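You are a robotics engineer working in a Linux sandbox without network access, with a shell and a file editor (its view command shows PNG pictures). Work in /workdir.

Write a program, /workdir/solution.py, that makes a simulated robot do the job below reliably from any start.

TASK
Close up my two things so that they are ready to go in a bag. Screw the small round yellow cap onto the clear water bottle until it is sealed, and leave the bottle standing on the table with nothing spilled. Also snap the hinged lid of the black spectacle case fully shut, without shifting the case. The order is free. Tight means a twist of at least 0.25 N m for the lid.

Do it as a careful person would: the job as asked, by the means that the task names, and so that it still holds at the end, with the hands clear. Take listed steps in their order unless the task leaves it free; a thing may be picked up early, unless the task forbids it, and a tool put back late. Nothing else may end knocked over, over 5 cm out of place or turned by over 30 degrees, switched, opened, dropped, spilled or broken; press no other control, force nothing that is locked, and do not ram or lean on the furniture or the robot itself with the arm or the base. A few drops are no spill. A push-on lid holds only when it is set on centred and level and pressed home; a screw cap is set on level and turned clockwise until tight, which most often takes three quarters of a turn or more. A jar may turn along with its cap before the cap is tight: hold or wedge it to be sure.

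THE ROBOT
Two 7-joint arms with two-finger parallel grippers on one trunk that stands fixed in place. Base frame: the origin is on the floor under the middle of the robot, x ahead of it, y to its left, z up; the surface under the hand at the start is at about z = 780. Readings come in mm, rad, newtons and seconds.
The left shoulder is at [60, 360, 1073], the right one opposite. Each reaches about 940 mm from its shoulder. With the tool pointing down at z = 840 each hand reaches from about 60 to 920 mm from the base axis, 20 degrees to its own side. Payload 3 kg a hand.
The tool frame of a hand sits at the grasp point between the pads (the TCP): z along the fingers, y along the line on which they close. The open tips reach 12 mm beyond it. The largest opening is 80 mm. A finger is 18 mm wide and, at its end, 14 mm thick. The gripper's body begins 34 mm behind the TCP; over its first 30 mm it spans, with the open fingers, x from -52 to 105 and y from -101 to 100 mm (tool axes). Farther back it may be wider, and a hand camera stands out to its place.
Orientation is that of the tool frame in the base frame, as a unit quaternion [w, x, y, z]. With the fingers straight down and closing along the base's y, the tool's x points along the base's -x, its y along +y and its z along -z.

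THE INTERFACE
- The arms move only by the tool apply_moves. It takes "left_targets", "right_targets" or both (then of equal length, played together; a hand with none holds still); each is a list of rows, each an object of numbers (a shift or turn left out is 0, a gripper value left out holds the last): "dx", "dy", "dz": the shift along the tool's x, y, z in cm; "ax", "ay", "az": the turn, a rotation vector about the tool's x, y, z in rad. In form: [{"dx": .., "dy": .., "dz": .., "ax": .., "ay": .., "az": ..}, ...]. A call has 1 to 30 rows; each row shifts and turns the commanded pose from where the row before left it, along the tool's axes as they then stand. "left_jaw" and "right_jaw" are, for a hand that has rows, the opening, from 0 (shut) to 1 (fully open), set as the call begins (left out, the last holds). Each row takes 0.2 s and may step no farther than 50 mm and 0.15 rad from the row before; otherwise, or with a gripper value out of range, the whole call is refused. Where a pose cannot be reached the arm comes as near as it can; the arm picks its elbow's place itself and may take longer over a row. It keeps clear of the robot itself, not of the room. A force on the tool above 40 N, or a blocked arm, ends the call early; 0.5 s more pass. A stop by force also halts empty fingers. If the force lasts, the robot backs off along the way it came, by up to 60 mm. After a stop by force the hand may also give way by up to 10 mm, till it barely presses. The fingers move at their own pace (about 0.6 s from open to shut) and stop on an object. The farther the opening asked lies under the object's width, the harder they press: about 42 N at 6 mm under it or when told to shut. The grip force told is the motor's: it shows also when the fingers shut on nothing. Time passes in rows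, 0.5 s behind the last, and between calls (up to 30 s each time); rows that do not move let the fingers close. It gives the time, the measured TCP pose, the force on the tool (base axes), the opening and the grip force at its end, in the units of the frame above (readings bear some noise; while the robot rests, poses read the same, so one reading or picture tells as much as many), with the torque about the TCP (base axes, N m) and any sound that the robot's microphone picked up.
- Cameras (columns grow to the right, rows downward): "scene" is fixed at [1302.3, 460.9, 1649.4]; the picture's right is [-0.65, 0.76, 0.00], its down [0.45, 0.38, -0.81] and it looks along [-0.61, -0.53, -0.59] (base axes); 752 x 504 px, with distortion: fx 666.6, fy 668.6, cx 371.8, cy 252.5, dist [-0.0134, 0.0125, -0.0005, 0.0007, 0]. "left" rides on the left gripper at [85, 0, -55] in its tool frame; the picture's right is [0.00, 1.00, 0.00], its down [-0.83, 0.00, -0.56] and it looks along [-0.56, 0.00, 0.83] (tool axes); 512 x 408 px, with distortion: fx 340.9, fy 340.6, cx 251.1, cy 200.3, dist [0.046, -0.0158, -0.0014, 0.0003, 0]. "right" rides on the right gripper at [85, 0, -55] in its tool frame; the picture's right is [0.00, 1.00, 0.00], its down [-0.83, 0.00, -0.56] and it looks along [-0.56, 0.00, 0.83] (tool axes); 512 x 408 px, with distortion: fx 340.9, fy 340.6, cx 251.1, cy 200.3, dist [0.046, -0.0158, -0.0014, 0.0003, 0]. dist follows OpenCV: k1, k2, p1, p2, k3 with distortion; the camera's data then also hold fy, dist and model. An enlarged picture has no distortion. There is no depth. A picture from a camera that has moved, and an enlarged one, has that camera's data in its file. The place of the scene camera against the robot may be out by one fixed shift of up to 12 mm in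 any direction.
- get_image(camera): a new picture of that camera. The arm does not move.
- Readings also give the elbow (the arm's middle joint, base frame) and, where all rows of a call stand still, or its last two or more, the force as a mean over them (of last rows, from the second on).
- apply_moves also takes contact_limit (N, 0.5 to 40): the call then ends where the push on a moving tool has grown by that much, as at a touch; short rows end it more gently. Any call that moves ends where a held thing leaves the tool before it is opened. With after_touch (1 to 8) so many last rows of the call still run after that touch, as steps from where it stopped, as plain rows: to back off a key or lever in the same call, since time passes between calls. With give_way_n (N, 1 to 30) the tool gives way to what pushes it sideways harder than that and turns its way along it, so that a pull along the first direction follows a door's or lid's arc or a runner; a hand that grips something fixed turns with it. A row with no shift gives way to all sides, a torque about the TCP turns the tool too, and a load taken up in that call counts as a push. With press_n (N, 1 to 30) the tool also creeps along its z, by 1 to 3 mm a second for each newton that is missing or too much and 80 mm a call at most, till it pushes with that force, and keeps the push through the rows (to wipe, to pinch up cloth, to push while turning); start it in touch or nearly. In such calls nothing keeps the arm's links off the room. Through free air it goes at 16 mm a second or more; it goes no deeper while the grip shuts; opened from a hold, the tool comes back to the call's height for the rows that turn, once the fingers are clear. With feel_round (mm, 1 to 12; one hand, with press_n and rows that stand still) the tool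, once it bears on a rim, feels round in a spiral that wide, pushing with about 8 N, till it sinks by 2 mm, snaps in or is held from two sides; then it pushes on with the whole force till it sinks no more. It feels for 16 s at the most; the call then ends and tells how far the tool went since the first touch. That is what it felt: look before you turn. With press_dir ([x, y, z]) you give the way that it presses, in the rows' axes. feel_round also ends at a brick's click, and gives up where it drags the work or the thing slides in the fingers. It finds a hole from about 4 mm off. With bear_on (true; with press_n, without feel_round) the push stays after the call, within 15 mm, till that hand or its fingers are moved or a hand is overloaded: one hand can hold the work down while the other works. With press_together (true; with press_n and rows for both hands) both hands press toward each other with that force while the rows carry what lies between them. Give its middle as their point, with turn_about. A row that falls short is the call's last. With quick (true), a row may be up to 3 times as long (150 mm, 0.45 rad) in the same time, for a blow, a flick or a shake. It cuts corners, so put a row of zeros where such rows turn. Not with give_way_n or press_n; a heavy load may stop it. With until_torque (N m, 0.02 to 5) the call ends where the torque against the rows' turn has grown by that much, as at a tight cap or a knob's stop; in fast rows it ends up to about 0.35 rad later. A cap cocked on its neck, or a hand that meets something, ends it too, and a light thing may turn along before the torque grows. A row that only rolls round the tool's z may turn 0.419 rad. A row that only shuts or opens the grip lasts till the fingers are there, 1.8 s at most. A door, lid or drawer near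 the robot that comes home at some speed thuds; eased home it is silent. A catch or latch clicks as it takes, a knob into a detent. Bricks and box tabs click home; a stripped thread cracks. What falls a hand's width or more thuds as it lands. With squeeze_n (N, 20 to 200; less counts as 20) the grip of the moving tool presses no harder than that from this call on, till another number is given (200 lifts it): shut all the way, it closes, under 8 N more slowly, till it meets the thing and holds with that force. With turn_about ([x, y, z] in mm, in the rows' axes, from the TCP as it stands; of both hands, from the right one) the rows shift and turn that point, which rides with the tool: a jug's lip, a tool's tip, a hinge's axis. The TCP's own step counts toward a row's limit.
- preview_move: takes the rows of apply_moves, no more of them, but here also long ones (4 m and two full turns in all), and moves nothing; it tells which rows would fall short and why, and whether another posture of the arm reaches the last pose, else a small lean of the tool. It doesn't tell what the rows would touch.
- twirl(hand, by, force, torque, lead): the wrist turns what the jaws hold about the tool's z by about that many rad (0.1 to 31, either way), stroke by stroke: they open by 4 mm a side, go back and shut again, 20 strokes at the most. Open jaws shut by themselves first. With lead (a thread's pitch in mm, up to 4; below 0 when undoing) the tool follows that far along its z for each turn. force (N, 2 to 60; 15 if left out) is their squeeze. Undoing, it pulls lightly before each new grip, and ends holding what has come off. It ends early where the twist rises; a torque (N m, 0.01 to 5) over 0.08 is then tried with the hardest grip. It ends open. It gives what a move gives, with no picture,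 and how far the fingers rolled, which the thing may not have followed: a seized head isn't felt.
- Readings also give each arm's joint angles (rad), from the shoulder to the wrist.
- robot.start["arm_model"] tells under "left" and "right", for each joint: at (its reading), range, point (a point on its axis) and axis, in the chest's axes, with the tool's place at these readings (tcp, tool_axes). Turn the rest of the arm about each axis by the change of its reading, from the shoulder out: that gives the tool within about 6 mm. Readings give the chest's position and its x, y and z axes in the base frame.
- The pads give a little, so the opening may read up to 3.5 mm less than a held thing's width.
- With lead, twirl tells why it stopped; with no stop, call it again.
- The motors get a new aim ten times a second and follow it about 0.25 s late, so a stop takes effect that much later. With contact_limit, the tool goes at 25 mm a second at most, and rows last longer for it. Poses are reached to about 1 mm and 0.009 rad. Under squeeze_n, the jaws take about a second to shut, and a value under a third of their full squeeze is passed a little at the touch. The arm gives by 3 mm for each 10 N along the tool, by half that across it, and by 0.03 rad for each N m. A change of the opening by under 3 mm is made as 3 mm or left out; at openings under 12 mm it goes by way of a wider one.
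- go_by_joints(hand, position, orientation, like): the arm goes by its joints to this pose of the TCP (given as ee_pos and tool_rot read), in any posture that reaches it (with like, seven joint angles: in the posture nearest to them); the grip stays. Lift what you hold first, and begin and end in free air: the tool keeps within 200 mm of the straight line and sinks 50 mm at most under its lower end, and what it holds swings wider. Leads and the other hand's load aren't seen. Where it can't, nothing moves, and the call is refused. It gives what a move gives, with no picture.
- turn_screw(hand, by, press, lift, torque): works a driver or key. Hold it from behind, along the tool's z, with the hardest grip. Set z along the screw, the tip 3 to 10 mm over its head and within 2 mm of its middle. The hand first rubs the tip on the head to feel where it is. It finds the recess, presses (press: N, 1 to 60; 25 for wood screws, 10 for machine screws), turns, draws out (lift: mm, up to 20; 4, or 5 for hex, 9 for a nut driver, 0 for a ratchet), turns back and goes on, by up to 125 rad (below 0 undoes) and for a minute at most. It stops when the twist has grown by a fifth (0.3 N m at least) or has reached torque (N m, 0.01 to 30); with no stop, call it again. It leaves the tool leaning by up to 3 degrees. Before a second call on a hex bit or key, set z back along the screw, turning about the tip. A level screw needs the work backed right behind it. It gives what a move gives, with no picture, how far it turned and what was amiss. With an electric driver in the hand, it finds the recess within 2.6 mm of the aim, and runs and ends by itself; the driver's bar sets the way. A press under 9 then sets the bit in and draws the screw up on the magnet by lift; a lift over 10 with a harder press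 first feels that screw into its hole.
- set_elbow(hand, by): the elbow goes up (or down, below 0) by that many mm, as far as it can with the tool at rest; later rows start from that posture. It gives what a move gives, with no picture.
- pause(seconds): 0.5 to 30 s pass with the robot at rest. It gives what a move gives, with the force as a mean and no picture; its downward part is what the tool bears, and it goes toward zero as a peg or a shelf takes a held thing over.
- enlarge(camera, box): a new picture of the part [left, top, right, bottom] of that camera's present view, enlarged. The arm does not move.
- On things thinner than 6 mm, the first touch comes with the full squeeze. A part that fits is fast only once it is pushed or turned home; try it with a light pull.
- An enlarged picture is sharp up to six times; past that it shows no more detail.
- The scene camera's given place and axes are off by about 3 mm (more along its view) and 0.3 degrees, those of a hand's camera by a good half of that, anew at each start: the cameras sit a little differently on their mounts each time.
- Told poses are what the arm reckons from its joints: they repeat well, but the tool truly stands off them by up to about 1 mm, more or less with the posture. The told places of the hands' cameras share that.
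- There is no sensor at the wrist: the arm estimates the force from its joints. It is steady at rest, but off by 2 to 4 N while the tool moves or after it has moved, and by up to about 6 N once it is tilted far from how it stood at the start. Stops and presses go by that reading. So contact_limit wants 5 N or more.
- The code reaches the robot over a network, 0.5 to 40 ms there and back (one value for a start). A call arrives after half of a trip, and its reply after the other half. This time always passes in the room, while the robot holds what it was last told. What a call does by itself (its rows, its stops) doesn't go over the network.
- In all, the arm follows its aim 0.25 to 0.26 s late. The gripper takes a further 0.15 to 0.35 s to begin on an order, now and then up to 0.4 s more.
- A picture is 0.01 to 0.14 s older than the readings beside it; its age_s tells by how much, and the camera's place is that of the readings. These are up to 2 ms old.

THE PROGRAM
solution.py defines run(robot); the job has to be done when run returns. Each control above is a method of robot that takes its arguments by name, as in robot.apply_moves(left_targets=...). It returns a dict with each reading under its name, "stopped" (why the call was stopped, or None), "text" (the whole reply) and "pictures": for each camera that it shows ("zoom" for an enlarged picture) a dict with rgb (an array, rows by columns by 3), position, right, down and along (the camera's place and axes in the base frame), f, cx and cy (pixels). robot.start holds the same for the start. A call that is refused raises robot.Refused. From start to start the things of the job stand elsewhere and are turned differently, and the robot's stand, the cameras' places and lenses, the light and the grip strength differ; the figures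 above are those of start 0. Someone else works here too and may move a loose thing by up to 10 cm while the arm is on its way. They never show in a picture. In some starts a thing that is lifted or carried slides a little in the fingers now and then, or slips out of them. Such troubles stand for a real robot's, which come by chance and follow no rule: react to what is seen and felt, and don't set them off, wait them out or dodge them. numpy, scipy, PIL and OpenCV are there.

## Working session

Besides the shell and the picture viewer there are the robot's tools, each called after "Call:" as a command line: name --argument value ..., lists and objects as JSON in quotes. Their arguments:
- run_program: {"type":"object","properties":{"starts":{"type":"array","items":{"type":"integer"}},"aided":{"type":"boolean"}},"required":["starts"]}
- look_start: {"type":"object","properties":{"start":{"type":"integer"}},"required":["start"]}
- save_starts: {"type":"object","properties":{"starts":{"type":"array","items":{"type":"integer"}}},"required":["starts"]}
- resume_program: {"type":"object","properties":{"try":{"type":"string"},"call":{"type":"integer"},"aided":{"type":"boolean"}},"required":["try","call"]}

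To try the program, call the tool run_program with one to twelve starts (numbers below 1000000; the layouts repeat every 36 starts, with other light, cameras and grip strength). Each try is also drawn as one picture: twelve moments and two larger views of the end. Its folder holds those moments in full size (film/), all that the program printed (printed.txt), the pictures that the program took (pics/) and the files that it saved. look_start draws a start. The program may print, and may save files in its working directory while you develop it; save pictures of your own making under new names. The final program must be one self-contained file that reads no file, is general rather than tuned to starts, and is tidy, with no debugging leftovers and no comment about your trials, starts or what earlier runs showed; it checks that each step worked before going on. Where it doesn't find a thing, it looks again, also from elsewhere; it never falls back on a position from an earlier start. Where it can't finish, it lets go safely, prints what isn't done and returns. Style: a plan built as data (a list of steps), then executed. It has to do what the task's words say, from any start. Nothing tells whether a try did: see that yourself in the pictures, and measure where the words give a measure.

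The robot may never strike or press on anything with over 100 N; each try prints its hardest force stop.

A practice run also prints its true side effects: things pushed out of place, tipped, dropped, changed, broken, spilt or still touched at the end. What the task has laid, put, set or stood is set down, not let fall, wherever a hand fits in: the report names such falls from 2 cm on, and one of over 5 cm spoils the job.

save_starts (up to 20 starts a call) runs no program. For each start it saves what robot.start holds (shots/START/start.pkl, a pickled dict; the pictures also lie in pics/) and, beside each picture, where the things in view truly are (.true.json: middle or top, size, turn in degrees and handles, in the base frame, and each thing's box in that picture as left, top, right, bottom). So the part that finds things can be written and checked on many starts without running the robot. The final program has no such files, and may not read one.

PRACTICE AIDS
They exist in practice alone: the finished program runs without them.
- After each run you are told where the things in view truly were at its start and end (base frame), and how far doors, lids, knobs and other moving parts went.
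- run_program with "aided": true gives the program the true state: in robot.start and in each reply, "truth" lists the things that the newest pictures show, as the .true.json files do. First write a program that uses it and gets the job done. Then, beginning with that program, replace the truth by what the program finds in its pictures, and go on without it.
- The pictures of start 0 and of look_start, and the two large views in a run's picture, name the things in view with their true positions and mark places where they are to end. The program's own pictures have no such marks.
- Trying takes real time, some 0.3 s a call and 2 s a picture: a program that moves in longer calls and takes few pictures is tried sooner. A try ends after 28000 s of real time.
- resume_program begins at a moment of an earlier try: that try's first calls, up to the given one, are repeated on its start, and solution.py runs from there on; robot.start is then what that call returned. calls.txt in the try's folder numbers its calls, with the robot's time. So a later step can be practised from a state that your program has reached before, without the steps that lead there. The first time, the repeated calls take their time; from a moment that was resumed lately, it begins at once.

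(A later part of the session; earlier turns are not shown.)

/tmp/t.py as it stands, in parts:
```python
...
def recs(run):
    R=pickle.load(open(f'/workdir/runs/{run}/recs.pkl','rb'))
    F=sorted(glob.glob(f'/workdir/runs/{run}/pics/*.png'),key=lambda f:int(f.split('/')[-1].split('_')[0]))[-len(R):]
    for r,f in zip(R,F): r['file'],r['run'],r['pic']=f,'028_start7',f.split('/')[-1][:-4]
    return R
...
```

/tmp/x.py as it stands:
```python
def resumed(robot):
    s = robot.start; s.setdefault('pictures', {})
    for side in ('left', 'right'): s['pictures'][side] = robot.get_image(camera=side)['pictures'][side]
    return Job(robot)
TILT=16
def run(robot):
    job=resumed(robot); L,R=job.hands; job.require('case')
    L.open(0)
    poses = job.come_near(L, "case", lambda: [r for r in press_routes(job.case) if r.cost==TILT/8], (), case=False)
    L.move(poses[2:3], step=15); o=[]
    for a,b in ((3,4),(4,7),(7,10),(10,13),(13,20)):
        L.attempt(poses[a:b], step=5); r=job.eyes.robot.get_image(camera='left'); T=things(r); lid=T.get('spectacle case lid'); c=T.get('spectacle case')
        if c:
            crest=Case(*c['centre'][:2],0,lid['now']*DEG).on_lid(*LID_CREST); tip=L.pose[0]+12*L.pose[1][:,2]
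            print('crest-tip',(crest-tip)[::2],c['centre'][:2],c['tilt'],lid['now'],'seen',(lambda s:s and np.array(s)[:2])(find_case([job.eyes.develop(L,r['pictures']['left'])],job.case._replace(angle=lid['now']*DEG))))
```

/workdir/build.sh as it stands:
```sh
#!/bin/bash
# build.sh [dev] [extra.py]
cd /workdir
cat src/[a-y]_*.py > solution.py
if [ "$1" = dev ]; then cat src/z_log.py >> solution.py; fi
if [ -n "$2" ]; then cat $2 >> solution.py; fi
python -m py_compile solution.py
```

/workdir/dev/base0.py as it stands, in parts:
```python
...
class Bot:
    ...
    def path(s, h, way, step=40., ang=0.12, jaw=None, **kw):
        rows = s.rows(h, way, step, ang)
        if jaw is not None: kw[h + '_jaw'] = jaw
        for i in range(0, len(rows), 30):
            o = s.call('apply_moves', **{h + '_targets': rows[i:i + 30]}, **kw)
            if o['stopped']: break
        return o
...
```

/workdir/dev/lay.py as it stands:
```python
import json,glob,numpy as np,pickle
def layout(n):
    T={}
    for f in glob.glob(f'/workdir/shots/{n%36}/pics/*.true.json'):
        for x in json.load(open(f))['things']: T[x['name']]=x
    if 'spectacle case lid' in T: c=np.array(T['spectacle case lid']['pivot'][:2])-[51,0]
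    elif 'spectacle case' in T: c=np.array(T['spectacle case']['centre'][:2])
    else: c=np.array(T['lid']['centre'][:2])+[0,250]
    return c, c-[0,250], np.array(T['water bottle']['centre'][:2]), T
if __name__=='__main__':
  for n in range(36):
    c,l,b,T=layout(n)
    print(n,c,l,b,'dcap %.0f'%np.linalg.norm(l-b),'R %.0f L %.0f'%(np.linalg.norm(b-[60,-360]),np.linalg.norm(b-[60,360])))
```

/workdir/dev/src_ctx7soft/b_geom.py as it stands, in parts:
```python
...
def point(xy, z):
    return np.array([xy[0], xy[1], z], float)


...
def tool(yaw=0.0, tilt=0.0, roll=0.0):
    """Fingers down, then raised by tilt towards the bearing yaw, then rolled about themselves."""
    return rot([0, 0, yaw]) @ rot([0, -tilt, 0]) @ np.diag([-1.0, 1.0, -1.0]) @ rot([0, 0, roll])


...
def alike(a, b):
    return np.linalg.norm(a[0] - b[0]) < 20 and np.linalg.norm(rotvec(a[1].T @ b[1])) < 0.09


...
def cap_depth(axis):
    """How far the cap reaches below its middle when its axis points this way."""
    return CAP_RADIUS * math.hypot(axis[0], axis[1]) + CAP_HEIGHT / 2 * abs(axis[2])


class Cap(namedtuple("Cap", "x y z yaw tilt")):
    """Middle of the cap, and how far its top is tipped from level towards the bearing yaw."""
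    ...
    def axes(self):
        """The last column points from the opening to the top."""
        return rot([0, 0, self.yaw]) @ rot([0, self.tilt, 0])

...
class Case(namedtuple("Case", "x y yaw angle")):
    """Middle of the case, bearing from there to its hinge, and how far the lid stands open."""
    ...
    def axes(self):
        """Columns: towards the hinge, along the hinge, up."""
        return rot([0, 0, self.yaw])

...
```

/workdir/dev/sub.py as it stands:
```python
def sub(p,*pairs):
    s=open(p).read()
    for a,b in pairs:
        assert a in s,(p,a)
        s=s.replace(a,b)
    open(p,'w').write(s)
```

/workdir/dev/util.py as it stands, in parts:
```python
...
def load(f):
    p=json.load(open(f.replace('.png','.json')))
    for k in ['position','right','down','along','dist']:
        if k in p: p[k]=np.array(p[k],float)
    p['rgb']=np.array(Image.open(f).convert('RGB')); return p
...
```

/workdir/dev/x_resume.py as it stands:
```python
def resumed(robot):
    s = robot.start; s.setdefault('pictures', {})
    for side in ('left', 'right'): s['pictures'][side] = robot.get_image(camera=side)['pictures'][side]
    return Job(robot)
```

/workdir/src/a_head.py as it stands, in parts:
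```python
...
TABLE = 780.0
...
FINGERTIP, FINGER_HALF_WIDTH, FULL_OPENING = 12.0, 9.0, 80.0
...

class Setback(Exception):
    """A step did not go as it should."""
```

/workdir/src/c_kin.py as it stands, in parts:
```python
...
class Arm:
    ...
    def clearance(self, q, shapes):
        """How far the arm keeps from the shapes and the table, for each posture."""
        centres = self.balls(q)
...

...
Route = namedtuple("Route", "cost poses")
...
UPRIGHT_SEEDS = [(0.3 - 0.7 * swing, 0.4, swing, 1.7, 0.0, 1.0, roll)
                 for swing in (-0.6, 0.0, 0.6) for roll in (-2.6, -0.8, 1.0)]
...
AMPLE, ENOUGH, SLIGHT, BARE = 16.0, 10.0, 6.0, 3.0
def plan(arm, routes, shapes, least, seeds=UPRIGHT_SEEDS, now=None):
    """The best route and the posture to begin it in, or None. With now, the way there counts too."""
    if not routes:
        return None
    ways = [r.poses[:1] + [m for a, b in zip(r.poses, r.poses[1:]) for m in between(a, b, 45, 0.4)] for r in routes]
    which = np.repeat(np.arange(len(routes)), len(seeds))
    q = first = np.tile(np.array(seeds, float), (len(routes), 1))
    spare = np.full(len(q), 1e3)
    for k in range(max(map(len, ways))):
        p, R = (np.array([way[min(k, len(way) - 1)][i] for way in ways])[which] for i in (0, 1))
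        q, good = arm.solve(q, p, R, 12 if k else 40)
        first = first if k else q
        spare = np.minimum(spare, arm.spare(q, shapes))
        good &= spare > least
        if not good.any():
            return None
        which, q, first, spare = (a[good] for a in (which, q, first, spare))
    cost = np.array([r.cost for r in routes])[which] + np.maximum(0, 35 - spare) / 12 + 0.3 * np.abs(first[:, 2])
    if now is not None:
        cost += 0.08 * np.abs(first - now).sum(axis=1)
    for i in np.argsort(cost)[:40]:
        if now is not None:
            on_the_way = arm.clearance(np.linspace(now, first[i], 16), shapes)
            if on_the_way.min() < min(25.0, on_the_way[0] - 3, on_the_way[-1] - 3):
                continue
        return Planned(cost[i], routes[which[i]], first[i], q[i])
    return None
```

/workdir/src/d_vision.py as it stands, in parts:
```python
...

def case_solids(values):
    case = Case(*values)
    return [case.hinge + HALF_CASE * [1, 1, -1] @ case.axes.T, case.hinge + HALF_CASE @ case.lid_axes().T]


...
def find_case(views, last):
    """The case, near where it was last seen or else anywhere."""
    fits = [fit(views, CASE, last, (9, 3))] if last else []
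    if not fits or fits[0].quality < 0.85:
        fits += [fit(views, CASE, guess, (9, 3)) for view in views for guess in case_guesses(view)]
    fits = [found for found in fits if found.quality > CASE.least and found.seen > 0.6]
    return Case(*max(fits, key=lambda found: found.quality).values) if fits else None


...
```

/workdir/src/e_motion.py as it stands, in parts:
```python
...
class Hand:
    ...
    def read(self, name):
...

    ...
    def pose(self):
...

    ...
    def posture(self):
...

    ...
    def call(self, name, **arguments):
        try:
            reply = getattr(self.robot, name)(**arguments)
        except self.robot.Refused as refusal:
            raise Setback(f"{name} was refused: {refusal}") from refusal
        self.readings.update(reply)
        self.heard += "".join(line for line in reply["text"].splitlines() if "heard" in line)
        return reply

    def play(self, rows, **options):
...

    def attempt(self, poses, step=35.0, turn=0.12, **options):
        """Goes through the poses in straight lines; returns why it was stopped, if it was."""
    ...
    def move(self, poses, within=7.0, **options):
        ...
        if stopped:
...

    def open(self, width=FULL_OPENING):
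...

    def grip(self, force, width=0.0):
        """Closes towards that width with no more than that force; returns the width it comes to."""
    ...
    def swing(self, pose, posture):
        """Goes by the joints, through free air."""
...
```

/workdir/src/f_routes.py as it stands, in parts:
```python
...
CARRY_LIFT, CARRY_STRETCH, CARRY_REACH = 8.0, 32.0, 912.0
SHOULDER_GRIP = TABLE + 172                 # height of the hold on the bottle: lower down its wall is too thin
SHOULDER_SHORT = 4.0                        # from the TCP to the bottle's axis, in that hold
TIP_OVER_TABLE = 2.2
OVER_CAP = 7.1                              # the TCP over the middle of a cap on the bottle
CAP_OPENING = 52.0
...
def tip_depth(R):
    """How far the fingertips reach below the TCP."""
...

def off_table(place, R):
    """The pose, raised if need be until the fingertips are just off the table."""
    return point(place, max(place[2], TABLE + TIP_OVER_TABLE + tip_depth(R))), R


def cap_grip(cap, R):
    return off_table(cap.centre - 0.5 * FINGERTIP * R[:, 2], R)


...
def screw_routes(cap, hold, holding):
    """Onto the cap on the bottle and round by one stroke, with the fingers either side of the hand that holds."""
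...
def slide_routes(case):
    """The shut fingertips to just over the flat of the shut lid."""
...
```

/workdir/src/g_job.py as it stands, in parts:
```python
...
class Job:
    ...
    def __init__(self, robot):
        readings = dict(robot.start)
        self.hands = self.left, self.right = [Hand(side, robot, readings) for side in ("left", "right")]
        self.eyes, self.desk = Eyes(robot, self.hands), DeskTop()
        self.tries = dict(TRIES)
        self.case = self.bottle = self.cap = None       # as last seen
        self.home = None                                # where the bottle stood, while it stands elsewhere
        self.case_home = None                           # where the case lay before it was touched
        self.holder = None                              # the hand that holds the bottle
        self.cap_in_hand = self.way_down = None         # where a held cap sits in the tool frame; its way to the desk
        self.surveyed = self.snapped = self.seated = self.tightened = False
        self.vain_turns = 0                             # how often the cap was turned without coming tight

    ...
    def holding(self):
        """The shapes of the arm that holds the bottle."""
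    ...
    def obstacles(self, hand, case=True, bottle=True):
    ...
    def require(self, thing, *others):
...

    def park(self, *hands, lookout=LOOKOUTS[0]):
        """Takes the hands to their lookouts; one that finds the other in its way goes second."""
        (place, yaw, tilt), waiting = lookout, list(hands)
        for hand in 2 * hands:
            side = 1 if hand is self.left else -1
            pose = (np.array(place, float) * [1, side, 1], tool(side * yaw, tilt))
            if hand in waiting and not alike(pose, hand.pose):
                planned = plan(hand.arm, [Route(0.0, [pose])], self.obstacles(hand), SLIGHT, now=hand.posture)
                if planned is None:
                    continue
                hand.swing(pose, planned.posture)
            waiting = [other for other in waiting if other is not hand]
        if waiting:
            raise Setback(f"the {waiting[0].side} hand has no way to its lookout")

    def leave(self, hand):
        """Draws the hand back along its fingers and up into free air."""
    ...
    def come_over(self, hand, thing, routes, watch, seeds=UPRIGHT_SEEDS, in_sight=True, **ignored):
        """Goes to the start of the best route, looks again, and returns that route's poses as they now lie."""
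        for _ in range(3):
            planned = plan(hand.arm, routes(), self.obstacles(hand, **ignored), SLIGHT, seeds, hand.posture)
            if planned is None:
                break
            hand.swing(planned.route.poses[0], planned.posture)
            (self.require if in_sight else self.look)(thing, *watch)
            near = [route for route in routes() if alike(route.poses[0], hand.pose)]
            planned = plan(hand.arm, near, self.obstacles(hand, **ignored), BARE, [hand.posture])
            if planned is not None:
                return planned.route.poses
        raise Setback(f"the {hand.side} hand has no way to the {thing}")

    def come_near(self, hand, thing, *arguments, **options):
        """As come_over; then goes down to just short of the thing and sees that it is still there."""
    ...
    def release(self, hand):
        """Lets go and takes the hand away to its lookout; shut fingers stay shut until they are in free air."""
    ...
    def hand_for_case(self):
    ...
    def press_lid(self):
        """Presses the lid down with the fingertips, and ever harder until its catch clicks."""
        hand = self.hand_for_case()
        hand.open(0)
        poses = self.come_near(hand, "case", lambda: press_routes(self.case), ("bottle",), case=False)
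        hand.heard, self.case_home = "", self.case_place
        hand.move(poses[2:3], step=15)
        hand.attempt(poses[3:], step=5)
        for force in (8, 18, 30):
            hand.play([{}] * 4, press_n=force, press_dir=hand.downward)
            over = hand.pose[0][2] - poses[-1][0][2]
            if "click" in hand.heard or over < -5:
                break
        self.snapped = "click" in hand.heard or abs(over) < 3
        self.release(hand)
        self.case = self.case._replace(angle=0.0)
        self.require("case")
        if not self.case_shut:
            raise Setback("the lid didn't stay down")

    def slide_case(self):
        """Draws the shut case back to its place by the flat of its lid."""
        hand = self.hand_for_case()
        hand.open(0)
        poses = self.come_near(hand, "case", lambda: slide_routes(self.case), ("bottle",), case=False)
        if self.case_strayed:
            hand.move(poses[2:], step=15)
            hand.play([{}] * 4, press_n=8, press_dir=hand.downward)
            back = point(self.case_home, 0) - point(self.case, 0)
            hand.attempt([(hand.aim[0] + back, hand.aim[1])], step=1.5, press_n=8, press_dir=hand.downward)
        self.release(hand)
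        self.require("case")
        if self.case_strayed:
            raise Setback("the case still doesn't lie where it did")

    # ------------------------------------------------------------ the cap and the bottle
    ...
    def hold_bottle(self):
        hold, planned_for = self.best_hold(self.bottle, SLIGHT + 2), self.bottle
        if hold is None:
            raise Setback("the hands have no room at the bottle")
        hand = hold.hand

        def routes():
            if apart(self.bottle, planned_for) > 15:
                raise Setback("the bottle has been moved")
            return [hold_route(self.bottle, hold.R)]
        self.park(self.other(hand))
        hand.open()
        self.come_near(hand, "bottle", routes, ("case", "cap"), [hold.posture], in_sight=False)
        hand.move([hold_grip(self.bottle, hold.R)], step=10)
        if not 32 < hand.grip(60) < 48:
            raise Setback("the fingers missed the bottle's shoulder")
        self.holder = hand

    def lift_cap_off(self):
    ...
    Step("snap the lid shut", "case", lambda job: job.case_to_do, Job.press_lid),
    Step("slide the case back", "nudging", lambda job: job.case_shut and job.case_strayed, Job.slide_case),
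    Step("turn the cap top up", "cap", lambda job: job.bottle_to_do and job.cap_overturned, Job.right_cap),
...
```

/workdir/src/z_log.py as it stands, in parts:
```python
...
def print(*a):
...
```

```bash
cd /workdir; python - <<'E'
import sys,re; sys.path.insert(0,'dev')
from sub import sub
sub('src/f_routes.py',
('''SHOULDER_GRIP = TABLE + 172                 # height of the hold on the bottle: lower down its wall is too thin
SHOULDER_SHORT = 4.0                        # from the TCP to the bottle's axis, in that hold
TIP_OVER_TABLE = 2.2
''','''HOLD_HEIGHT, HOLD_WIDEST = TABLE + 188, 34.0          # the foot of the neck; where the bottle is wider, its wall is thin
HOLD_SHORT = 4.0                            # from the TCP to the bottle's axis, in that hold
TIP_GAP = 2.2                               # the fingertips stay so far over the table, or over the cap's underside
'''),
('''def off_table(place, R):
    """The pose, raised if need be until the fingertips are just off the table."""
    return point(place, max(place[2], TABLE + TIP_OVER_TABLE + tip_depth(R))), R


def cap_grip(cap, R):
    return off_table(cap.centre - 0.5 * FINGERTIP * R[:, 2], R)
''','''def just_over(floor, place, R):
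    """The pose, raised if need be until the fingertips are just off that level."""
    return point(place, max(place[2], floor + TIP_GAP + tip_depth(R))), R


def cap_grip(cap, R):
    return just_over(cap.z - cap_depth(cap.axes[:, 2]), cap.centre - 0.5 * FINGERTIP * R[:, 2], R)
'''),
('off_table(','just_over(TABLE, '),
('SHOULDER_GRIP','HOLD_HEIGHT'),('SHOULDER_SHORT','HOLD_SHORT'))
sub('src/g_job.py',
('''        if not 32 < hand.grip(60) < 48:
            raise Setback("the fingers missed the bottle's shoulder")
        self.holder = hand
''','''        if not 24 < hand.grip(20) < HOLD_WIDEST:
            raise Setback("the fingers missed the foot of the bottle's neck")
        hand.grip(60)
        self.holder = hand
'''),
('''        """Draws the shut case back to its place by the flat of its lid."""
        hand = self.hand_for_case()
        hand.open(0)
        poses = self.come_near(hand, "case", lambda: slide_routes(self.case), ("bottle",), case=False)
        if self.case_strayed:
            hand.move(poses[2:], step=15)
            hand.play([{}] * 4, press_n=8, press_dir=hand.downward)
            back = point(self.case_home, 0) - point(self.case, 0)
            hand.attempt([(hand.aim[0] + back, hand.aim[1])], step=1.5, press_n=8, press_dir=hand.downward)
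        self.release(hand)
        self.require("case")
        if self.case_strayed:
            raise Setback("the case still doesn't lie where it did")
''','''        """Looks at the shut case from close by and, if it has strayed, draws it back by the flat of its lid."""
        hand = self.hand_for_case()
        hand.open(0)
        poses = self.come_over(hand, "case", lambda: slide_routes(self.case), ("bottle",), case=False)
        if self.case_strayed:
            hand.move(poses, step=20)
            hand.play([{}] * 4, press_n=8, press_dir=hand.downward)
            back = point(self.case_home, 0) - point(self.case, 0)
            hand.attempt([(hand.aim[0] + back, hand.aim[1])], step=1.5, press_n=8, press_dir=hand.downward)
            self.leave(hand)
            self.require("case")
        self.case_to_place = self.case_strayed
        self.release(hand)
        if self.case_to_place:
            raise Setback("the case still doesn't lie where it did")
'''),
('''        if not self.case_shut:
            raise Setback("the lid didn't stay down")
''','''        self.case_to_place = self.case_strayed
        if not self.case_shut:
            raise Setback("the lid didn't stay down")
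'''),
('job.case_shut and job.case_strayed','job.case_shut and job.case_to_place'),
('self.surveyed = self.snapped = self.seated','self.surveyed = self.snapped = self.case_to_place = self.seated'))
sub('src/d_vision.py',
('''def case_solids(values):
    case = Case(*values)
''','''def case_solids(values):
    case = Case(*values[:3], abs(values[3]))
'''),
('''    return Case(*max(fits, key=lambda found: found.quality).values) if fits else None
''','''    if not fits:
        return None
    x, y, yaw, angle = max(fits, key=lambda found: found.quality).values
    return Case(x, y, yaw, abs(angle))
'''))
E
grep -n "SHOULDER\|shoulder'\|TIP_OVER" src/*.py | grep -v arm.shoulder; cat dev/t_room.py; export OMP_NUM_THREADS=1; time python dev/t_room.py
```

```text
exec(open('/workdir/dev/jlib.py').read())
def one(n):
    j=fakejob(n); t=time.process_time(); out=[]
    def carry(hand,path):
        p=plan(hand.arm,carry_routes(hand.arm,path,NECK_GRIP),j.case.shapes(),ENOUGH)
        out.append('carry %s %s->%s %dmm tilt %.0f'%(hand.side[0],path[0].round(),path[-1].round(),apart(path[0],path[-1]),math.acos(min(1,-p.route.poses[0][1][2,2]))/DEG)); j.bottle=path[-1]
    j.carry=carry
    try:
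        j.make_room(); t=time.process_time()-t; h=j.best_hold(j.bottle,ENOUGH); ch=j.case_hand(j.bottle,ENOUGH); o=j.other(h.hand).arm
        c=plan(o,cap_routes(o,j.cap,j.bottle,j.things(j.bottle),[]),bottle_shapes(j.bottle),ENOUGH)
        out.append('hold %s %.0f cost %.1f | case %s | cap %s tilt %.0f'%(h.hand.side[0],bearing([0,0],h.R[:,2])/DEG,h.cost,ch.side[0],j.cap.centre[:2].round(),math.acos(min(1,-c.route.poses[0][1][2,2]))/DEG))
    except (Setback,AttributeError) as e: out.append(repr(e))
    return ' '.join([str(n),*out,'%.1fs'%t])
import multiprocessing as mp
with mp.Pool(mp.cpu_count()) as P:
    for s in P.imap(one,[int(a) for a in sys.argv[1:]] or range(36)): print(s,flush=True)
0 carry r [ 740. -298.]->[ 760. -124.] 175mm tilt 0 hold l -90 cost 4.3 | case l | cap [ 690. -206.] tilt 0 8.3s
1 carry r [865. -58.]->[712.  52.] 188mm tilt 38 hold l -75 cost 7.0 | case l | cap [791. -50.] tilt 20 7.9s
2 carry r [905. -88.]->[644. -92.] 261mm tilt 38 hold r 120 cost 4.5 | case l | cap [690.  33.] tilt 0 9.0s
3 carry l [811. 118.]->[720. -24.] 168mm tilt 10 hold l -105 cost 4.0 | case l | cap [ 556. -150.] tilt 0 9.7s
4 carry r [874.  -7.]->[ 760. -120.] 160mm tilt 46 hold l -75 cost 5.0 | case l | cap [ 740. -216.] tilt 0 7.7s
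5 carry l [872. 143.]->[656. -76.] 307mm tilt 20 hold r 120 cost 4.5 | case l | cap [690.  49.] tilt 0 9.0s
6 carry r [856. -35.]->[652.  52.] 221mm tilt 30 hold l -60 cost 4.5 | case l | cap [729. -50.] tilt 0 7.2s
7 carry l [790. 130.]->[708. 112.] 83mm tilt 10 hold l -90 cost 6.5 | case l | cap [790.  11.] tilt 20 9.1s
8 carry l [942. 115.]->[660. 108.] 282mm tilt 46 hold l -60 cost 5.8 | case l | cap [740.   8.] tilt 12 7.4s
9 hold l -60 cost 6.8 | case l | cap [690.  16.] tilt 0 1.2s
10 carry r [ 649. -143.]->[660. -44.] 99mm tilt 0 hold l -90 cost 4.7 | case l | cap [ 740. -148.] tilt 0 7.4s
11 hold l -60 cost 6.7 | case l | cap [705. -50.] tilt 12 1.1s
12 carry r [ 810. -200.]->[ 664. -144.] 156mm tilt 10 hold l -90 cost 5.0 | case l | cap [ 740. -243.] tilt 0 8.4s
13 carry l [905.   9.]->[704.  52.] 205mm tilt 46 hold l -60 cost 5.6 | case l | cap [782. -50.] tilt 20 7.5s
14 carry l [848. 118.]->[712.  -8.] 185mm tilt 20 hold l -105 cost 5.2 | case l | cap [690. -99.] tilt 6 8.7s
15 carry r [839. -18.]->[752. -68.] 100mm tilt 30 hold l -90 cost 4.5 | case l | cap [ 690. -150.] tilt 0 8.7s
16 hold l -60 cost 4.6 | case l | cap [690. -27.] tilt 0 2.9s
17 carry l [943. 171.]->[712.  72.] 251mm tilt 46 hold l -90 cost 5.8 | case l | cap [790. -30.] tilt 20 8.4s
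18 carry r [ 776. -205.]->[ 672. -172.] 109mm tilt 0 hold r 105 cost 5.7 | case l | cap [740. -63.] tilt 20 11.0s
19 carry l [885. 117.]->[748. -80.] 239mm tilt 38 hold l -90 cost 4.6 | case l | cap [ 690. -163.] tilt 12 9.1s
20 carry l [626.  56.]->[624. -48.] 104mm tilt 0 hold r 60 cost 4.4 | case l | cap [690.  64.] tilt 0 8.1s
21 hold r 105 cost 5.3 | case l | cap [740.  -5.] tilt 20 3.1s
22 carry l [795.  17.]->[ 628. -116.] 213mm tilt 20 hold r 120 cost 4.4 | case l | cap [690.  -3.] tilt 0 8.6s
23 hold l -90 cost 7.9 | case l | cap [ 740. -231.] tilt 36 1.1s
24 hold r 60 cost 5.8 | case l | cap [690. 102.] tilt 0 3.0s
25 carry r [775. -43.]->[660. -72.] 118mm tilt 10 hold r 120 cost 4.5 | case l | cap [690.  56.] tilt 0 10.7s
26 carry l [811. 105.]->[752. -16.] 134mm tilt 10 hold l -90 cost 4.6 | case l | cap [ 653. -100.] tilt 6 9.7s
27 carry r [848. -52.]->[628.  52.] 243mm tilt 30 hold l -60 cost 4.4 | case l | cap [706. -50.] tilt 0 8.7s
28 hold l -60 cost 4.9 | case l | cap [ 778. -100.] tilt 0 1.2s
29 carry r [865. -19.]->[744. -80.] 135mm tilt 38 hold l -75 cost 4.5 | case l | cap [ 540. -115.] tilt 0 8.6s
30 carry r [813. -21.]->[724. -20.] 89mm tilt 20 hold r 105 cost 4.5 | case l | cap [599. -50.] tilt 0 9.0s
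31 carry r [ 841. -160.]->[664.  36.] 264mm tilt 20 hold l -60 cost 4.2 | case l | cap [740. -65.] tilt 0 7.8s
32 carry r [880. -14.]->[ 760. -120.] 160mm tilt 46 hold l -90 cost 4.3 | case l | cap [ 690. -219.] tilt 0 8.3s
33 carry l [600.   6.]->[612.  76.] 71mm tilt 0 hold l -60 cost 4.5 | case l | cap [690. -26.] tilt 0 8.0s
34 carry l [632.  37.]->[652.  84.] 51mm tilt 0 hold l -60 cost 5.9 | case l | cap [740.   1.] tilt 28 8.1s
35 carry r [843. -95.]->[ 672. -100.] 171mm tilt 20 hold r 120 cost 4.5 | case l | cap [740.  10.] tilt 6 7.9s
real	2m54.576s
user	5m43.350s
sys	0m1.293s
```

```bash
cd /workdir && ./build.sh dev && cat dev/tw.py
```

```text
# per run: twist readings of the last steps, cap turn relative to the bottle
import sys,re,glob,numpy as np
for d in sorted(glob.glob(f'/workdir/runs/{sys.argv[1]}_start*'),key=lambda d:int(d.split('start')[-1])):
    L=open(d+'/log.txt').read().split('STEP screw')[1:]
    for part in L:
        part=part.split('STEP')[0]; R=[];F=[];g=0
        for l in part.splitlines():
            m=re.search(r'^ +\S+ (\w) apply_moves (\{.*\}) .* w (\S+) g (\S+) F \[(.*?)\].* Tz (\S+) (\S+)',l)
            if not m: continue
            t=(float(m.group(7))-float(m.group(6)))/2*(1 if m.group(1)=='r' else -1)
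            if 'squeeze' in m.group(2): F.append(t); g=m.group(4)
            elif float(m.group(3))<36: R.append((t,np.abs(np.array(m.group(5).split(),float)).max()))
        Y=re.findall(r'B \[\[.*?\], (\S+), \d+\] cap \[\[.*?\], (\S+), \d+\]',part)
        rel=[float(c)-float(b) for b,c in Y]
        if R: print(d.split('start')[-1],'g',g,'n',len(R)-1,'zero %.2f'%np.mean(F),'run %.2f+-%.2f'%(np.mean([r[0] for r in R[:-7]] or [0])-np.mean(F),np.std([r[0] for r in R[:-7]] or [0])),'last',np.round(np.array([r[0] for r in R[-7:-1]])-np.mean(F),2).tolist(),'Fmax %.0f'%max(r[1] for r in R),rel and 'turn %.0f bottle %.0f'%((rel[0]-rel[-1])%360,float(Y[-1][0])-float(Y[0][0])))
```

Call:
run_program --starts '[1009]' --aided true

```text
start 1009: the program ran to its end; ended at 256 s after 248 calls; force stops 0; side effects: none; picture: runs/062_start1009/film.png
truly, at the start (base frame, mm): water bottle middle [865.0, -58.0, 886.0], turned -62.0 degrees; spectacle case lid middle [866.0, 200.0, 848.0], turned to 100.0 degrees (shut 0.0, open 100.0); spectacle case middle [791.0, 200.0, 790.0], turned -90.0 degrees
truly, at the end (base frame, mm): water bottle middle [865.0, -60.0, 886.0], turned -66.0 degrees; spectacle case lid middle [792.0, 201.0, 817.0], turned to -0.0 degrees (shut 0.0, open 100.0)
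truly, parts that move: spectacle case lid turns from 0 (shut) to 100 (open) degrees: 100 at the start, -0 to 100 on the way, -0 at the end; spray bottle trigger turns from 0 (shut) to 20 (open) degrees: -0 at the start, -0 to -0 on the way, -0 at the end; kitchen scale tare button slides from 0 (shut) to 2 (open) mm: -0 at the start, -0 to -0 on the way, -0 at the end; middle table drawer slides from 0 (shut) to 330 (open) mm: 0 at the start, 0 to 0 on the way, 0 at the end; poetry book cover turns from 0 (shut) to 180 (open) degrees: -0 at the start, -0 to -0 on the way, -0 at the end; left table drawer slides from 0 (shut) to 330 (open) mm: 0 at the start, 0 to 0 on the way, 0 at the end
Could not screw the cap tight: go_by_joints was refused: it found no way there; nothing moved.
The bottle is sealed and the case is shut.
```

```bash
cd /workdir && python dev/sm.py 062 1; python dev/tw.py 062
```

```text
1009 L1 carry-r snap :click lh30.9/20.0 lh30.7/39.8 feel z992.7 [Could not screw the cap tight: go_by_joints was refused: it found no way there; nothing moved.] rh30.4/20.3 rh30.2/39.5 z993.1 twTrue z990.1 carry-l [('bring the', [1.0, 1.0], -90.0), ('snap the ', [0.0, 0.0], -90.0)]
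1009 g 40.6 n 34 zero -0.17 run 0.03+-0.06 last [-0.03, 0.03, 0.18, 0.37, 0.45, 0.72] Fmax 2 turn 270 bottle -4
```

```bash
cd /workdir && awk '/STEP set the cap/{c++} c==1' runs/062_start1009/log.txt | grep -v "truth" | head -24 | cut -c1-300; grep "STEP screw" -A3 runs/062_start1009/log.txt | tail -3 | cut -c1-250
```

```text
STEP set the cap on the neck
     sag 0.0
   129.3 r apply_moves {'right_targets': 3} tcp [ 689.1   34.5 1009. ] w 30.8 g 23.7 F [-0.7  0.1  0. ] q [0.16, 0.72, 0.6, 1.31, -0.5, 1.17, 0.95] Tz -0.89 0.09
   131.4 r apply_moves {'right_targets': 8, 'press_n': 8, 'press_dir': [0.1045284632676535, -2.933762550532294e-18, 0.9945218953682733]} tcp [ 689.9   35.  1008.2] w 30.8 g 23.8 F [-1.7 -0.6  6.9] q [0.16, 0.72, 0.6, 1.32, -0.5, 1.17, 0.96] Tz -0.89 0.02
   135.6 r apply_moves {'right_targets': 3, 'press_n': 10, 'press_dir': [0.11053771266672933, 0.006022349876133941, 0.9938536840905593], 'feel_round': 5} tcp [ 690.3   33.4 1001.4] w 30.8 g 23.8 F [-0.3  3.1  1.1] q [0.16, 0.73, 0.59, 1.31, -0.49, 1.17, 0.94] Tz -0.71 0.03 the right tool went since 
   136.5 r apply_moves {'right_targets': 1, 'right_jaw': 0.65} tcp [ 690.2   33.4 1001.3] w 51.7 g 0.0 F [0.  2.4 0.8] q [0.16, 0.73, 0.59, 1.31, -0.49, 1.17, 0.94] Tz -0.71 0.01
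   137.6 r apply_moves {'right_targets': 3} tcp [ 684.9   34.4 1067.9] w 51.7 g 0.0 F [-0.1  0.3 -3.2] q [0.18, 0.67, 0.6, 1.23, -0.45, 1.3, 0.91] Tz -0.7 0.01
  LOOK ('bottle',) missing [] case [793.7 199.9  -0.8   0. ] bottle [690.5  32.8] cap [690.5  32.8 992.7   1.1   0. ] cpu 0.1
  cpu 0.2
STEP screw the cap tight
   138.4 r apply_moves {'right_targets': 1, 'right_jaw': 0.65} tcp [ 685.    34.4 1067.6] w 51.7 g 0.0 F [-0.1  0.  -3. ] q [0.18, 0.67, 0.6, 1.23, -0.45, 1.3, 0.91] Tz -0.69 0.02
  !! go_by_joints was refused: it found no way there; nothing moved
  cpu 0.1
PRINT Could not screw the cap tight: go_by_joints was refused: it found no way there; nothing moved.
   139.2 r apply_moves {'right_targets': 1, 'right_jaw': 0.65} tcp [ 685.    34.4 1067.6] w 51.7 g 0.1 F [-0.2  0.1 -3.1] q [0.18, 0.67, 0.6, 1.23, -0.45, 1.3, 0.91] Tz -0.69 0.01
   140.3 r apply_moves {'right_targets': 1, 'right_jaw': 1.0} tcp [ 685.    34.4 1067.7] w 79.8 g 0.1 F [-0.2  0.2 -2.9] q [0.18, 0.67, 0.6, 1.23, -0.45, 1.3, 0.91] Tz -0.72 0.02
   143.1 r go_by_joints {} tcp [ 449.3 -275.1 1299.5] w 79.8 g 0.1 F [0.6 2.5 1.9] q [0.23, -0.57, -0.03, 2.08, 0.04, 1.46, -0.3] Tz -0.78 0.06
   144.4 l apply_moves {'left_targets': 1, 'left_jaw': 1.0} tcp [689.   36.9 969. ] w 79.6 g 0.2 F [ 3.5  0.8 -0.2] q [0.32, 0.51, 0.0, 2.0, 2.31, 1.12, -2.69] Tz -0.74 -0.01
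   145.9 l apply_moves {'left_targets': 5} tcp [ 660.6   84.5 1068.9] w 79.6 g 0.2 F [ 3.6 -0.3 -0.7] q [0.28, 0.21, -0.02, 2.18, 2.21, 1.07, -2.56] Tz -0.81 -0.06
   146.6 l apply_moves {'left_targets': 1, 'left_jaw': 1.0} tcp [ 661.1   85.  1068.5] w 79.6 g 0.1 F [ 3.3  0.  -0.6] q [0.28, 0.21, -0.02, 2.18, 2.21, 1.07, -2.56] Tz -0.81 -0.03
   150.3 l go_by_joints {} tcp [ 450.1  275.1 1299.9] w 79.6 g 0.0 F [ 0.7 -0.7 -1.5] q [0.22, -0.57, -0.02, 2.09, 0.04, 1.45, -0.3] Tz -0.08 0.02
STEP find the things
  LOOK ('bottle', 'case', 'cap') missing [] case [794.6 201.5  -1.5   0. ] bottle [690.1  32.9] cap [690.1  32.9 993.4 -44.9   0. ] cpu 0.2
  cpu 0.2
   165.2 l apply_moves {'left_targets': 1, 'left_jaw': 0.65} tcp [ 449.7  275.1 1300.1] w 51.6 g 0.1 F [ 0.5 -2.2 -0.7] q [0.22, -0.57, -0.02, 2.09, 0.04, 1.45, -0.3] Tz -0.05 0.19
   167.5 l go_by_joints {} tcp [ 685.3   52.9 1067.5] w 51.6 g 0.0 F [ 0.3 -0.9  0.3] q [0.49, 0.35, -0.1, 1.66, 0.39, 0.95, -1.14] Tz -0.06 0.32
     truth l B [[689.0, 34.0, 887.0], -62.0, 0] cap [[690.0, 33.0, 993.0], -104.0, 0] case [[792.0, 201.0, 790.0], -90.0, 0] L [[792.0, 201.0, 817.0], -0.0]
```

```bash
cd /workdir && python - <<'E'
import pickle
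R=pickle.load(open('/workdir/runs/062_start1009/recs.pkl','rb'))
print([(r['n'],r['step'][:8],r['cam'][0]) for r in R if 100<r['n']<145])
E
cat > /tmp/x2.py <<'E'
def run(robot):
    job=resumed(robot); L,R=job.hands; job.holder=L; job.bottle=np.array([690.5,32.8]); job.cap=Cap(690.5,32.8,992.7,0,0)
    routes=screw_routes(job.cap,L.pose[1],job.holding()); shapes=job.obstacles(R); home=(R.pose,R.posture)
    print('now',R.posture.round(2).tolist(),R.arm.clearance(R.posture[None],job.holding()))
    for k in range(8):
        p=plan(R.arm,routes,shapes,SLIGHT,now=R.posture)
        if p is None: break
        routes=[r for r in routes if r is not p.route]
        gap=R.arm.clearance(np.linspace(R.posture,p.posture,9),job.holding())
        try: R.swing(p.route.poses[0],p.posture); r='ok'
        except Setback as e: r='refused'
        print('%.1f'%p.cost,p.posture.round(2).tolist(),'gaps',gap.round(),r)
        if r=='ok': R.swing(*home)
E
cat dev/x_resume.py /tmp/x2.py > /tmp/x.py && ./build.sh dev /tmp/x.py
```

```text
[(104, 'bring th', 'r'), (105, 'bring th', 'r'), (107, 'bring th', 'r'), (108, 'bring th', 'r'), (111, 'bring th', 'r'), (113, 'set the ', 'r'), (114, 'set the ', 'r'), (120, 'set the ', 'r'), (121, 'set the ', 'r'), (131, 'find the', 'l'), (132, 'find the', 'r'), (133, 'find the', 'l'), (136, 'hold the', 'l'), (137, 'hold the', 'l'), (139, 'hold the', 'l'), (140, 'hold the', 'l')]
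```

Call:
resume_program --try "062_start1009" --call 121

```text
start 1009: the program ran to its end; ended at 181 s after 16 calls; force stops 0; side effects: water is still touched; picture: runs/063_start1009/film.png
truly, at the start (base frame, mm): water bottle middle [865.0, -58.0, 886.0], turned -62.0 degrees; spectacle case lid middle [866.0, 200.0, 848.0], turned to 100.0 degrees (shut 0.0, open 100.0); spectacle case middle [791.0, 200.0, 790.0], turned -90.0 degrees
truly, at the end (base frame, mm): water bottle middle [690.0, 34.0, 887.0], turned -62.0 degrees; spectacle case lid middle [792.0, 201.0, 817.0], turned to -0.0 degrees (shut 0.0, open 100.0); lid middle [690.0, 34.0, 993.0], turned -104.0 degrees; spectacle case middle [792.0, 201.0, 790.0], turned -90.0 degrees; kitchen scale tare button middle [894.0, -275.0, 799.0], slid to -0.0 (shut 0.0, open 2.0); kitchen scale middle [980.0, -220.0, 789.0], turned -90.0 degrees
truly, parts that move: spectacle case lid turns from 0 (shut) to 100 (open) degrees: 100 at the start, -0 to 100 on the way, -0 at the end; kitchen scale tare button slides from 0 (shut) to 2 (open) mm: -0 at the start, -0 to -0 on the way, -0 at the end; middle table drawer slides from 0 (shut) to 330 (open) mm: 0 at the start, 0 to 0 on the way, 0 at the end; poetry book cover turns from 0 (shut) to 180 (open) degrees: -0 at the start, -0 to -0 on the way, -0 at the end; left table drawer slides from 0 (shut) to 330 (open) mm: 0 at the start, 0 to 0 on the way, 0 at the end
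now [0.18, 0.67, 0.6, 1.23, -0.45, 1.3, 0.91] [67.3]
2.9 [0.93, 0.76, -0.63, 1.08, 0.42, 1.42, 0.92] gaps [67. 48. 33. 26. 26. 32. 42. 58. 72.] ok
2.9 [0.48, 0.68, 0.13, 1.09, -0.08, 1.38, 0.88] gaps [67. 68. 66. 66. 66. 67. 69. 72. 76.] ok
3.0 [0.48, 0.74, 0.03, 0.98, 0.15, 1.47, -1.85] gaps [67. 62. 60. 62. 67. 70. 70. 74. 80.] ok
3.1 [0.47, 0.82, 0.06, 0.82, 0.11, 1.58, -2.08] gaps [67. 64. 62. 64. 71. 72. 72. 75. 81.] ok
3.4 [0.56, 0.83, -0.12, 0.82, 0.23, 1.59, 1.01] gaps [67. 67. 66. 68. 71. 74. 79. 83. 87.] ok
4.0 [0.29, 0.85, 0.31, 0.83, 0.11, 1.58, -1.83] gaps [67. 66. 68. 71. 77. 82. 83. 86. 91.] ok
4.7 [0.59, 0.86, -0.32, 0.81, 0.56, 1.64, 1.17] gaps [68. 64. 64. 68. 70. 74. 81. 91. 99.] ok
```

```bash
cd /workdir && python - <<'E'
import sys,re; sys.path.insert(0,'dev')
from sub import sub
sub('src/c_kin.py',('min(25.0, on_the_way[0] - 3, on_the_way[-1] - 3)','min(35.0, on_the_way[0] - 3, on_the_way[-1] - 3)'))
sub('src/b_geom.py',('''    """A step did not go as it should."""
''','''    """A step did not go as it should."""


class Refusal(Setback):
    """The robot would not take an order, and nothing has moved."""
''')) if False else None
sub('src/a_head.py',('''    """A step did not go as it should."""
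''','''    """A step did not go as it should."""


class Refusal(Setback):
    """The robot would not take an order, and nothing has moved."""
''')) if 'class Setback' in open('src/a_head.py').read() else sub('src/b_geom.py',('''    """A step did not go as it should."""
''','''    """A step did not go as it should."""


class Refusal(Setback):
    """The robot would not take an order, and nothing has moved."""
'''))
sub('src/e_motion.py',('raise Setback(f"{name} was refused','raise Refusal(f"{name} was refused'))
sub('src/g_job.py',
('''        for hand in 2 * hands:
            side = 1 if hand is self.left else -1
            pose = (np.array(place, float) * [1, side, 1], tool(side * yaw, tilt))
            if hand in waiting and not alike(pose, hand.pose):
                planned = plan(hand.arm, [Route(0.0, [pose])], self.obstacles(hand), SLIGHT, now=hand.posture)
                if planned is None:
                    continue
                hand.swing(pose, planned.posture)
            waiting = [other for other in waiting if other is not hand]
        if waiting:
            raise Setback(f"the {waiting[0].side} hand has no way to its lookout")
''','''        for rise, hand in itertools.product((0, 0, 70, 70), hands):
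            side = 1 if hand is self.left else -1
            pose = (np.array(place, float) * [1, side, 1], tool(side * yaw, tilt))
            if hand in waiting and not alike(pose, hand.pose):
                if rise:
                    hand.attempt([(hand.aim[0] + rise * np.array([-0.5, 0.5 * side, 1]), hand.aim[1])], contact_limit=10)
                if not self.go_to_start(hand, [Route(0.0, [pose])]):
                    continue
            waiting = [other for other in waiting if other is not hand]
        if waiting:
            raise Setback(f"the {waiting[0].side} hand has no way to its lookout")
'''),
('''        """Takes the hands to their lookouts; one that finds the other in its way goes second."""
''','''        """Takes the hands to their lookouts; one that finds no way goes second, or draws back a little first."""
'''),
('''    def park(self''','''    def go_to_start(self, hand, routes, seeds=UPRIGHT_SEEDS, **ignored):
        """Goes to the start of the best route that the robot finds a way to; tells whether there is one."""
        for _ in range(5):
            planned = plan(hand.arm, routes, self.obstacles(hand, **ignored), SLIGHT, seeds, hand.posture)
            if planned is None:
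                break
            with contextlib.suppress(Refusal):
                hand.swing(planned.route.poses[0], planned.posture)
                return True
            routes = [route for route in routes if not alike(route.poses[0], planned.route.poses[0])]
        return False

    def park(self'''),
('''            planned = plan(hand.arm, routes(), self.obstacles(hand, **ignored), SLIGHT, seeds, hand.posture)
            if planned is None:
                break
            hand.swing(planned.route.poses[0], planned.posture)
            (self''','''            if not self.go_to_start(hand, routes(), seeds, **ignored):
                break
            (self'''))
E
grep -n "class Refusal" src/*.py; ./build.sh dev
```

```text
src/a_head.py:63:class Refusal(Setback):
```

Call:
run_program --starts '[1010]' --aided true

```text
start 1010: the program ran to its end; ended at 305 s after 304 calls; force stops 0; side effects: none; picture: runs/064_start1010/film.png
truly, at the start (base frame, mm): water bottle middle [905.0, -88.0, 886.0], turned -102.0 degrees; spectacle case lid middle [765.0, 283.0, 848.0], turned to 100.0 degrees (shut 0.0, open 100.0); spectacle case middle [690.0, 283.0, 790.0], turned -90.0 degrees; lid middle [690.0, 33.0, 786.0], turned -90.0 degrees
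truly, at the end (base frame, mm): water bottle middle [907.0, -88.0, 886.0], turned -104.0 degrees; spectacle case lid middle [694.0, 283.0, 817.0], turned to -0.0 degrees (shut 0.0, open 100.0)
truly, parts that move: spectacle case lid turns from 0 (shut) to 100 (open) degrees: 100 at the start, -0 to 100 on the way, -0 at the end; spray bottle trigger turns from 0 (shut) to 20 (open) degrees: -0 at the start, -0 to -0 on the way, -0 at the end; kitchen scale tare button slides from 0 (shut) to 2 (open) mm: -0 at the start, -0 to -0 on the way, -0 at the end; desk fan vanes turns from 0 (shut) to 180 (open) degrees: -0 at the start, -0 to -0 on the way, -0 at the end; middle table drawer slides from 0 (shut) to 330 (open) mm: 0 at the start, 0 to 0 on the way, 0 at the end; desk fan speed dial turns from 0 (shut) to 120 (open) degrees: 0 at the start, 0 to 0 on the way, 0 at the end; poetry book cover turns from 0 (shut) to 180 (open) degrees: -0 at the start, -0 to -0 on the way, -0 at the end; left table drawer slides from 0 (shut) to 330 (open) mm: 0 at the start, 0 to 0 on the way, 0 at the end
Could not make room to work: the bottle slid in the fingers.
Could not make room to work: the bottle slid in the fingers.
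Could not make room to work: the bottle slid in the fingers.
The bottle is sealed and the case is shut.
```

```bash
cd /workdir && python dev/sm.py 064 1; python dev/tw.py 064
```

```text
1010 L2 carry-r [Could not make room to work: the bottle slid in the fingers.] carry-r [Could not make room to work: the bottle slid in the fingers.] carry-r [Could not make room to work: the bottle slid in the fingers.] carry-r snap :click rh30.8/18.6 rh30.4/34.5 z992.2 z993.0 twTrue z990.3 carry-r [('bring the', [4.0, 0.0], -90.0), ('snap the ', [1.0, 0.0], -90.0)]
1010 g 34.9 n 33 zero -0.08 run 0.00+-0.06 last [0.02, -0.01, -0.02, 0.17, 0.43, 0.56] Fmax 3 turn 266 bottle -2
```

```bash
cd /workdir && grep -v "LOOK\|cpu" runs/064_start1010/log.txt | awk '/STEP make room to work/{c++} c>=1&&c<=4' | grep "sag\|squeeze\|truth r\|PRINT\|contact_limit" | sed -E 's/ cap .*//; s/ case .*//; s/ L \[.*//; s/ q \[.*Tz//; s/apply_moves//' | cut -c1-170 | head -70
```

```text
     truth r B [[905.0, -88.0, 886.0], -102.0, 0]
     truth r B [[905.0, -88.0, 886.0], -102.0, 0]
    22.7 r  {'right_targets': 1, 'right_jaw': 0.0, 'squeeze_n': 60} tcp [903.9 -88.7 982.7] w 26.8 g 35.4 F [-0.9  0.2 -0.6] -0.12 0.09
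     truth r B [[905.0, -89.0, 887.0], -102.0, 0]
     sag 0.5
     truth r B [[881.0, -88.0, 894.0], -102.0, 0]
     sag 0.2
     truth r B [[852.0, -88.0, 894.0], -102.0, 0]
     sag 0.2
     truth r B [[838.0, -84.0, 887.0], -102.0, 1]
     sag 9.2
    28.3 r  {'right_targets': 5, 'contact_limit': 6} tcp [822.2 -88.2 992.1] w 25.4 g 35.1 F [2.1 1.8 1.2] -0.17 -0.03 stopped in row 3 (right hand): the force on the too
PRINT Could not make room to work: the bottle slid in the fingers.
     truth r B [[840.0, -84.0, 887.0], -102.0, 0]
     truth r B [[840.0, -84.0, 887.0], -102.0, 0]
     truth r B [[840.0, -84.0, 887.0], -102.0, 0]
    53.1 r  {'right_targets': 1, 'right_jaw': 0.0, 'squeeze_n': 60} tcp [839.7 -84.2 982.4] w 26.6 g 35.0 F [-1.2  0.4  0. ] -0.21 0.01
     truth r B [[840.0, -84.0, 887.0], -102.0, 0]
     sag 0.0
     truth r B [[829.0, -82.0, 887.0], -102.0, 1]
     sag 5.2
    56.6 r  {'right_targets': 5, 'contact_limit': 6} tcp [817.7 -84.4 991.8] w 25.7 g 35.1 F [-0.9  0.1 -0.8] -0.18 -0.04 stopped in row 4 (right hand): the force on the 
PRINT Could not make room to work: the bottle slid in the fingers.
     truth r B [[831.0, -82.0, 887.0], -102.0, 0]
     truth r B [[831.0, -82.0, 887.0], -102.0, 0]
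     truth r B [[831.0, -82.0, 887.0], -102.0, 0]
    81.4 r  {'right_targets': 1, 'right_jaw': 0.0, 'squeeze_n': 60} tcp [830.5 -83.1 982.4] w 26.6 g 35.4 F [-0.6  0.2  0.6] -0.11 0.06
     truth r B [[831.0, -83.0, 887.0], -102.0, 0]
     sag 0.0
     truth r B [[813.0, -81.0, 888.0], -103.0, 6]
     sag 10.5
    85.0 r  {'right_targets': 5, 'contact_limit': 6} tcp [802.6 -81.7 992.9] w 25.9 g 35.9 F [ 0.1 -0.7 -1. ] -0.12 0.04 stopped in row 4 (right hand): the force on the t
PRINT Could not make room to work: the bottle slid in the fingers.
     truth r B [[822.0, -77.0, 886.0], -104.0, 0]
     truth r B [[822.0, -77.0, 886.0], -104.0, 0]
     truth r B [[822.0, -77.0, 886.0], -104.0, 0]
   109.3 r  {'right_targets': 1, 'right_jaw': 0.0, 'squeeze_n': 60} tcp [821.7 -76.4 982.2] w 26.6 g 34.8 F [-1.  -0.6 -0.2] -0.11 0.03
     truth r B [[822.0, -77.0, 887.0], -104.0, 0]
     sag -0.5
     truth r B [[795.0, -76.0, 894.0], -104.0, 0]
     sag 0.0
     truth r B [[765.0, -76.0, 894.0], -104.0, 0]
     sag -0.2
     truth r B [[735.0, -77.0, 894.0], -104.0, 0]
     sag 0.2
     truth r B [[705.0, -77.0, 894.0], -104.0, 0]
     sag -0.2
     truth r B [[675.0, -76.0, 894.0], -104.0, 0]
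     sag 0.0
     truth r B [[648.0, -88.0, 894.0], -104.0, 0]
     sag 0.0
   119.3 r  {'right_targets': 5, 'contact_limit': 6} tcp [647.9 -88.4 982.3] w 26.6 g 35.1 F [ 0.3  0.7 -2.7] 0.03 0.0 stopped in row 5 (right hand): the force on the too
     truth r B [[648.0, -89.0, 886.0], -104.0, 0]
     truth r B [[648.0, -89.0, 886.0], -104.0, 0]
     truth r B [[648.0, -89.0, 886.0], -104.0, 0]
   135.4 l  {'left_targets': 1, 'left_jaw': 0.0, 'squeeze_n': 30} tcp [774.3 282.  874.8] w 6.3 g 33.2 F [-0.7  0.   0.5] -0.13 0.12
     truth r B [[648.0, -89.0, 886.0], -104.0, 0]
     truth r B [[648.0, -89.0, 886.0], -104.0, 0]
     truth r B [[648.0, -89.0, 886.0], -104.0, 0]
     truth r B [[648.0, -89.0, 886.0], -104.0, 0]
     truth r B [[648.0, -89.0, 886.0], -104.0, 0]
   191.1 r  {'right_targets': 1, 'right_jaw': 0.0, 'squeeze_n': 20} tcp [649.6 -91.2 967.8] w 30.8 g 18.6 F [0.5 0.3 1.4] -0.2 0.1
   192.4 r  {'right_targets': 1, 'right_jaw': 0.0, 'squeeze_n': 60} tcp [649.6 -91.2 967.8] w 30.4 g 34.5 F [0.5 0.4 1.4] -0.19 0.11
   202.5 l  {'left_targets': 1, 'left_jaw': 0.0, 'squeeze_n': 25} tcp [689.1  31.5 793.9] w 30.6 g 22.4 F [-1.   1.3 -1.2] -0.06 0.04
     sag -1.0
   218.4 l  {'left_targets': 1, 'left_jaw': 0.0, 'squeeze_n': 60} tcp [ 645.7  -88.1 1002.7] w 30.6 g 36.0 F [ 0.4 -1.9  0.6] -0.02 0.05
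   228.4 l  {'left_targets': 1, 'left_jaw': 0.0, 'squeeze_n': 60} tcp [ 646.   -88.1 1002. ] w 30.4 g 34.8 F [-1.5  2.3  0.9] -0.08 0.1
   238.2 l  {'left_targets': 1, 'left_jaw': 0.0, 'squeeze_n': 60} tcp [ 645.9  -88.5 1002. ] w 30.4 g 35.2 F [-1.7 -1.1  2.1] 0.06 0.09
   247.8 l  {'left_targets': 1, 'left_jaw': 0.0, 'squeeze_n': 60} tcp [ 645.8  -88.2 1000.8] w 30.6 g 35.2 F [-0.4 -1.6 -0.7] 0.06 0.32
   257.5 l  {'left_targets': 1, 'left_jaw': 0.0, 'squeeze_n': 60} tcp [ 645.7  -88.1 1000.6] w 30.6 g 34.9 F [-1.2 -0.5  0.5] -0.1 0.14
```

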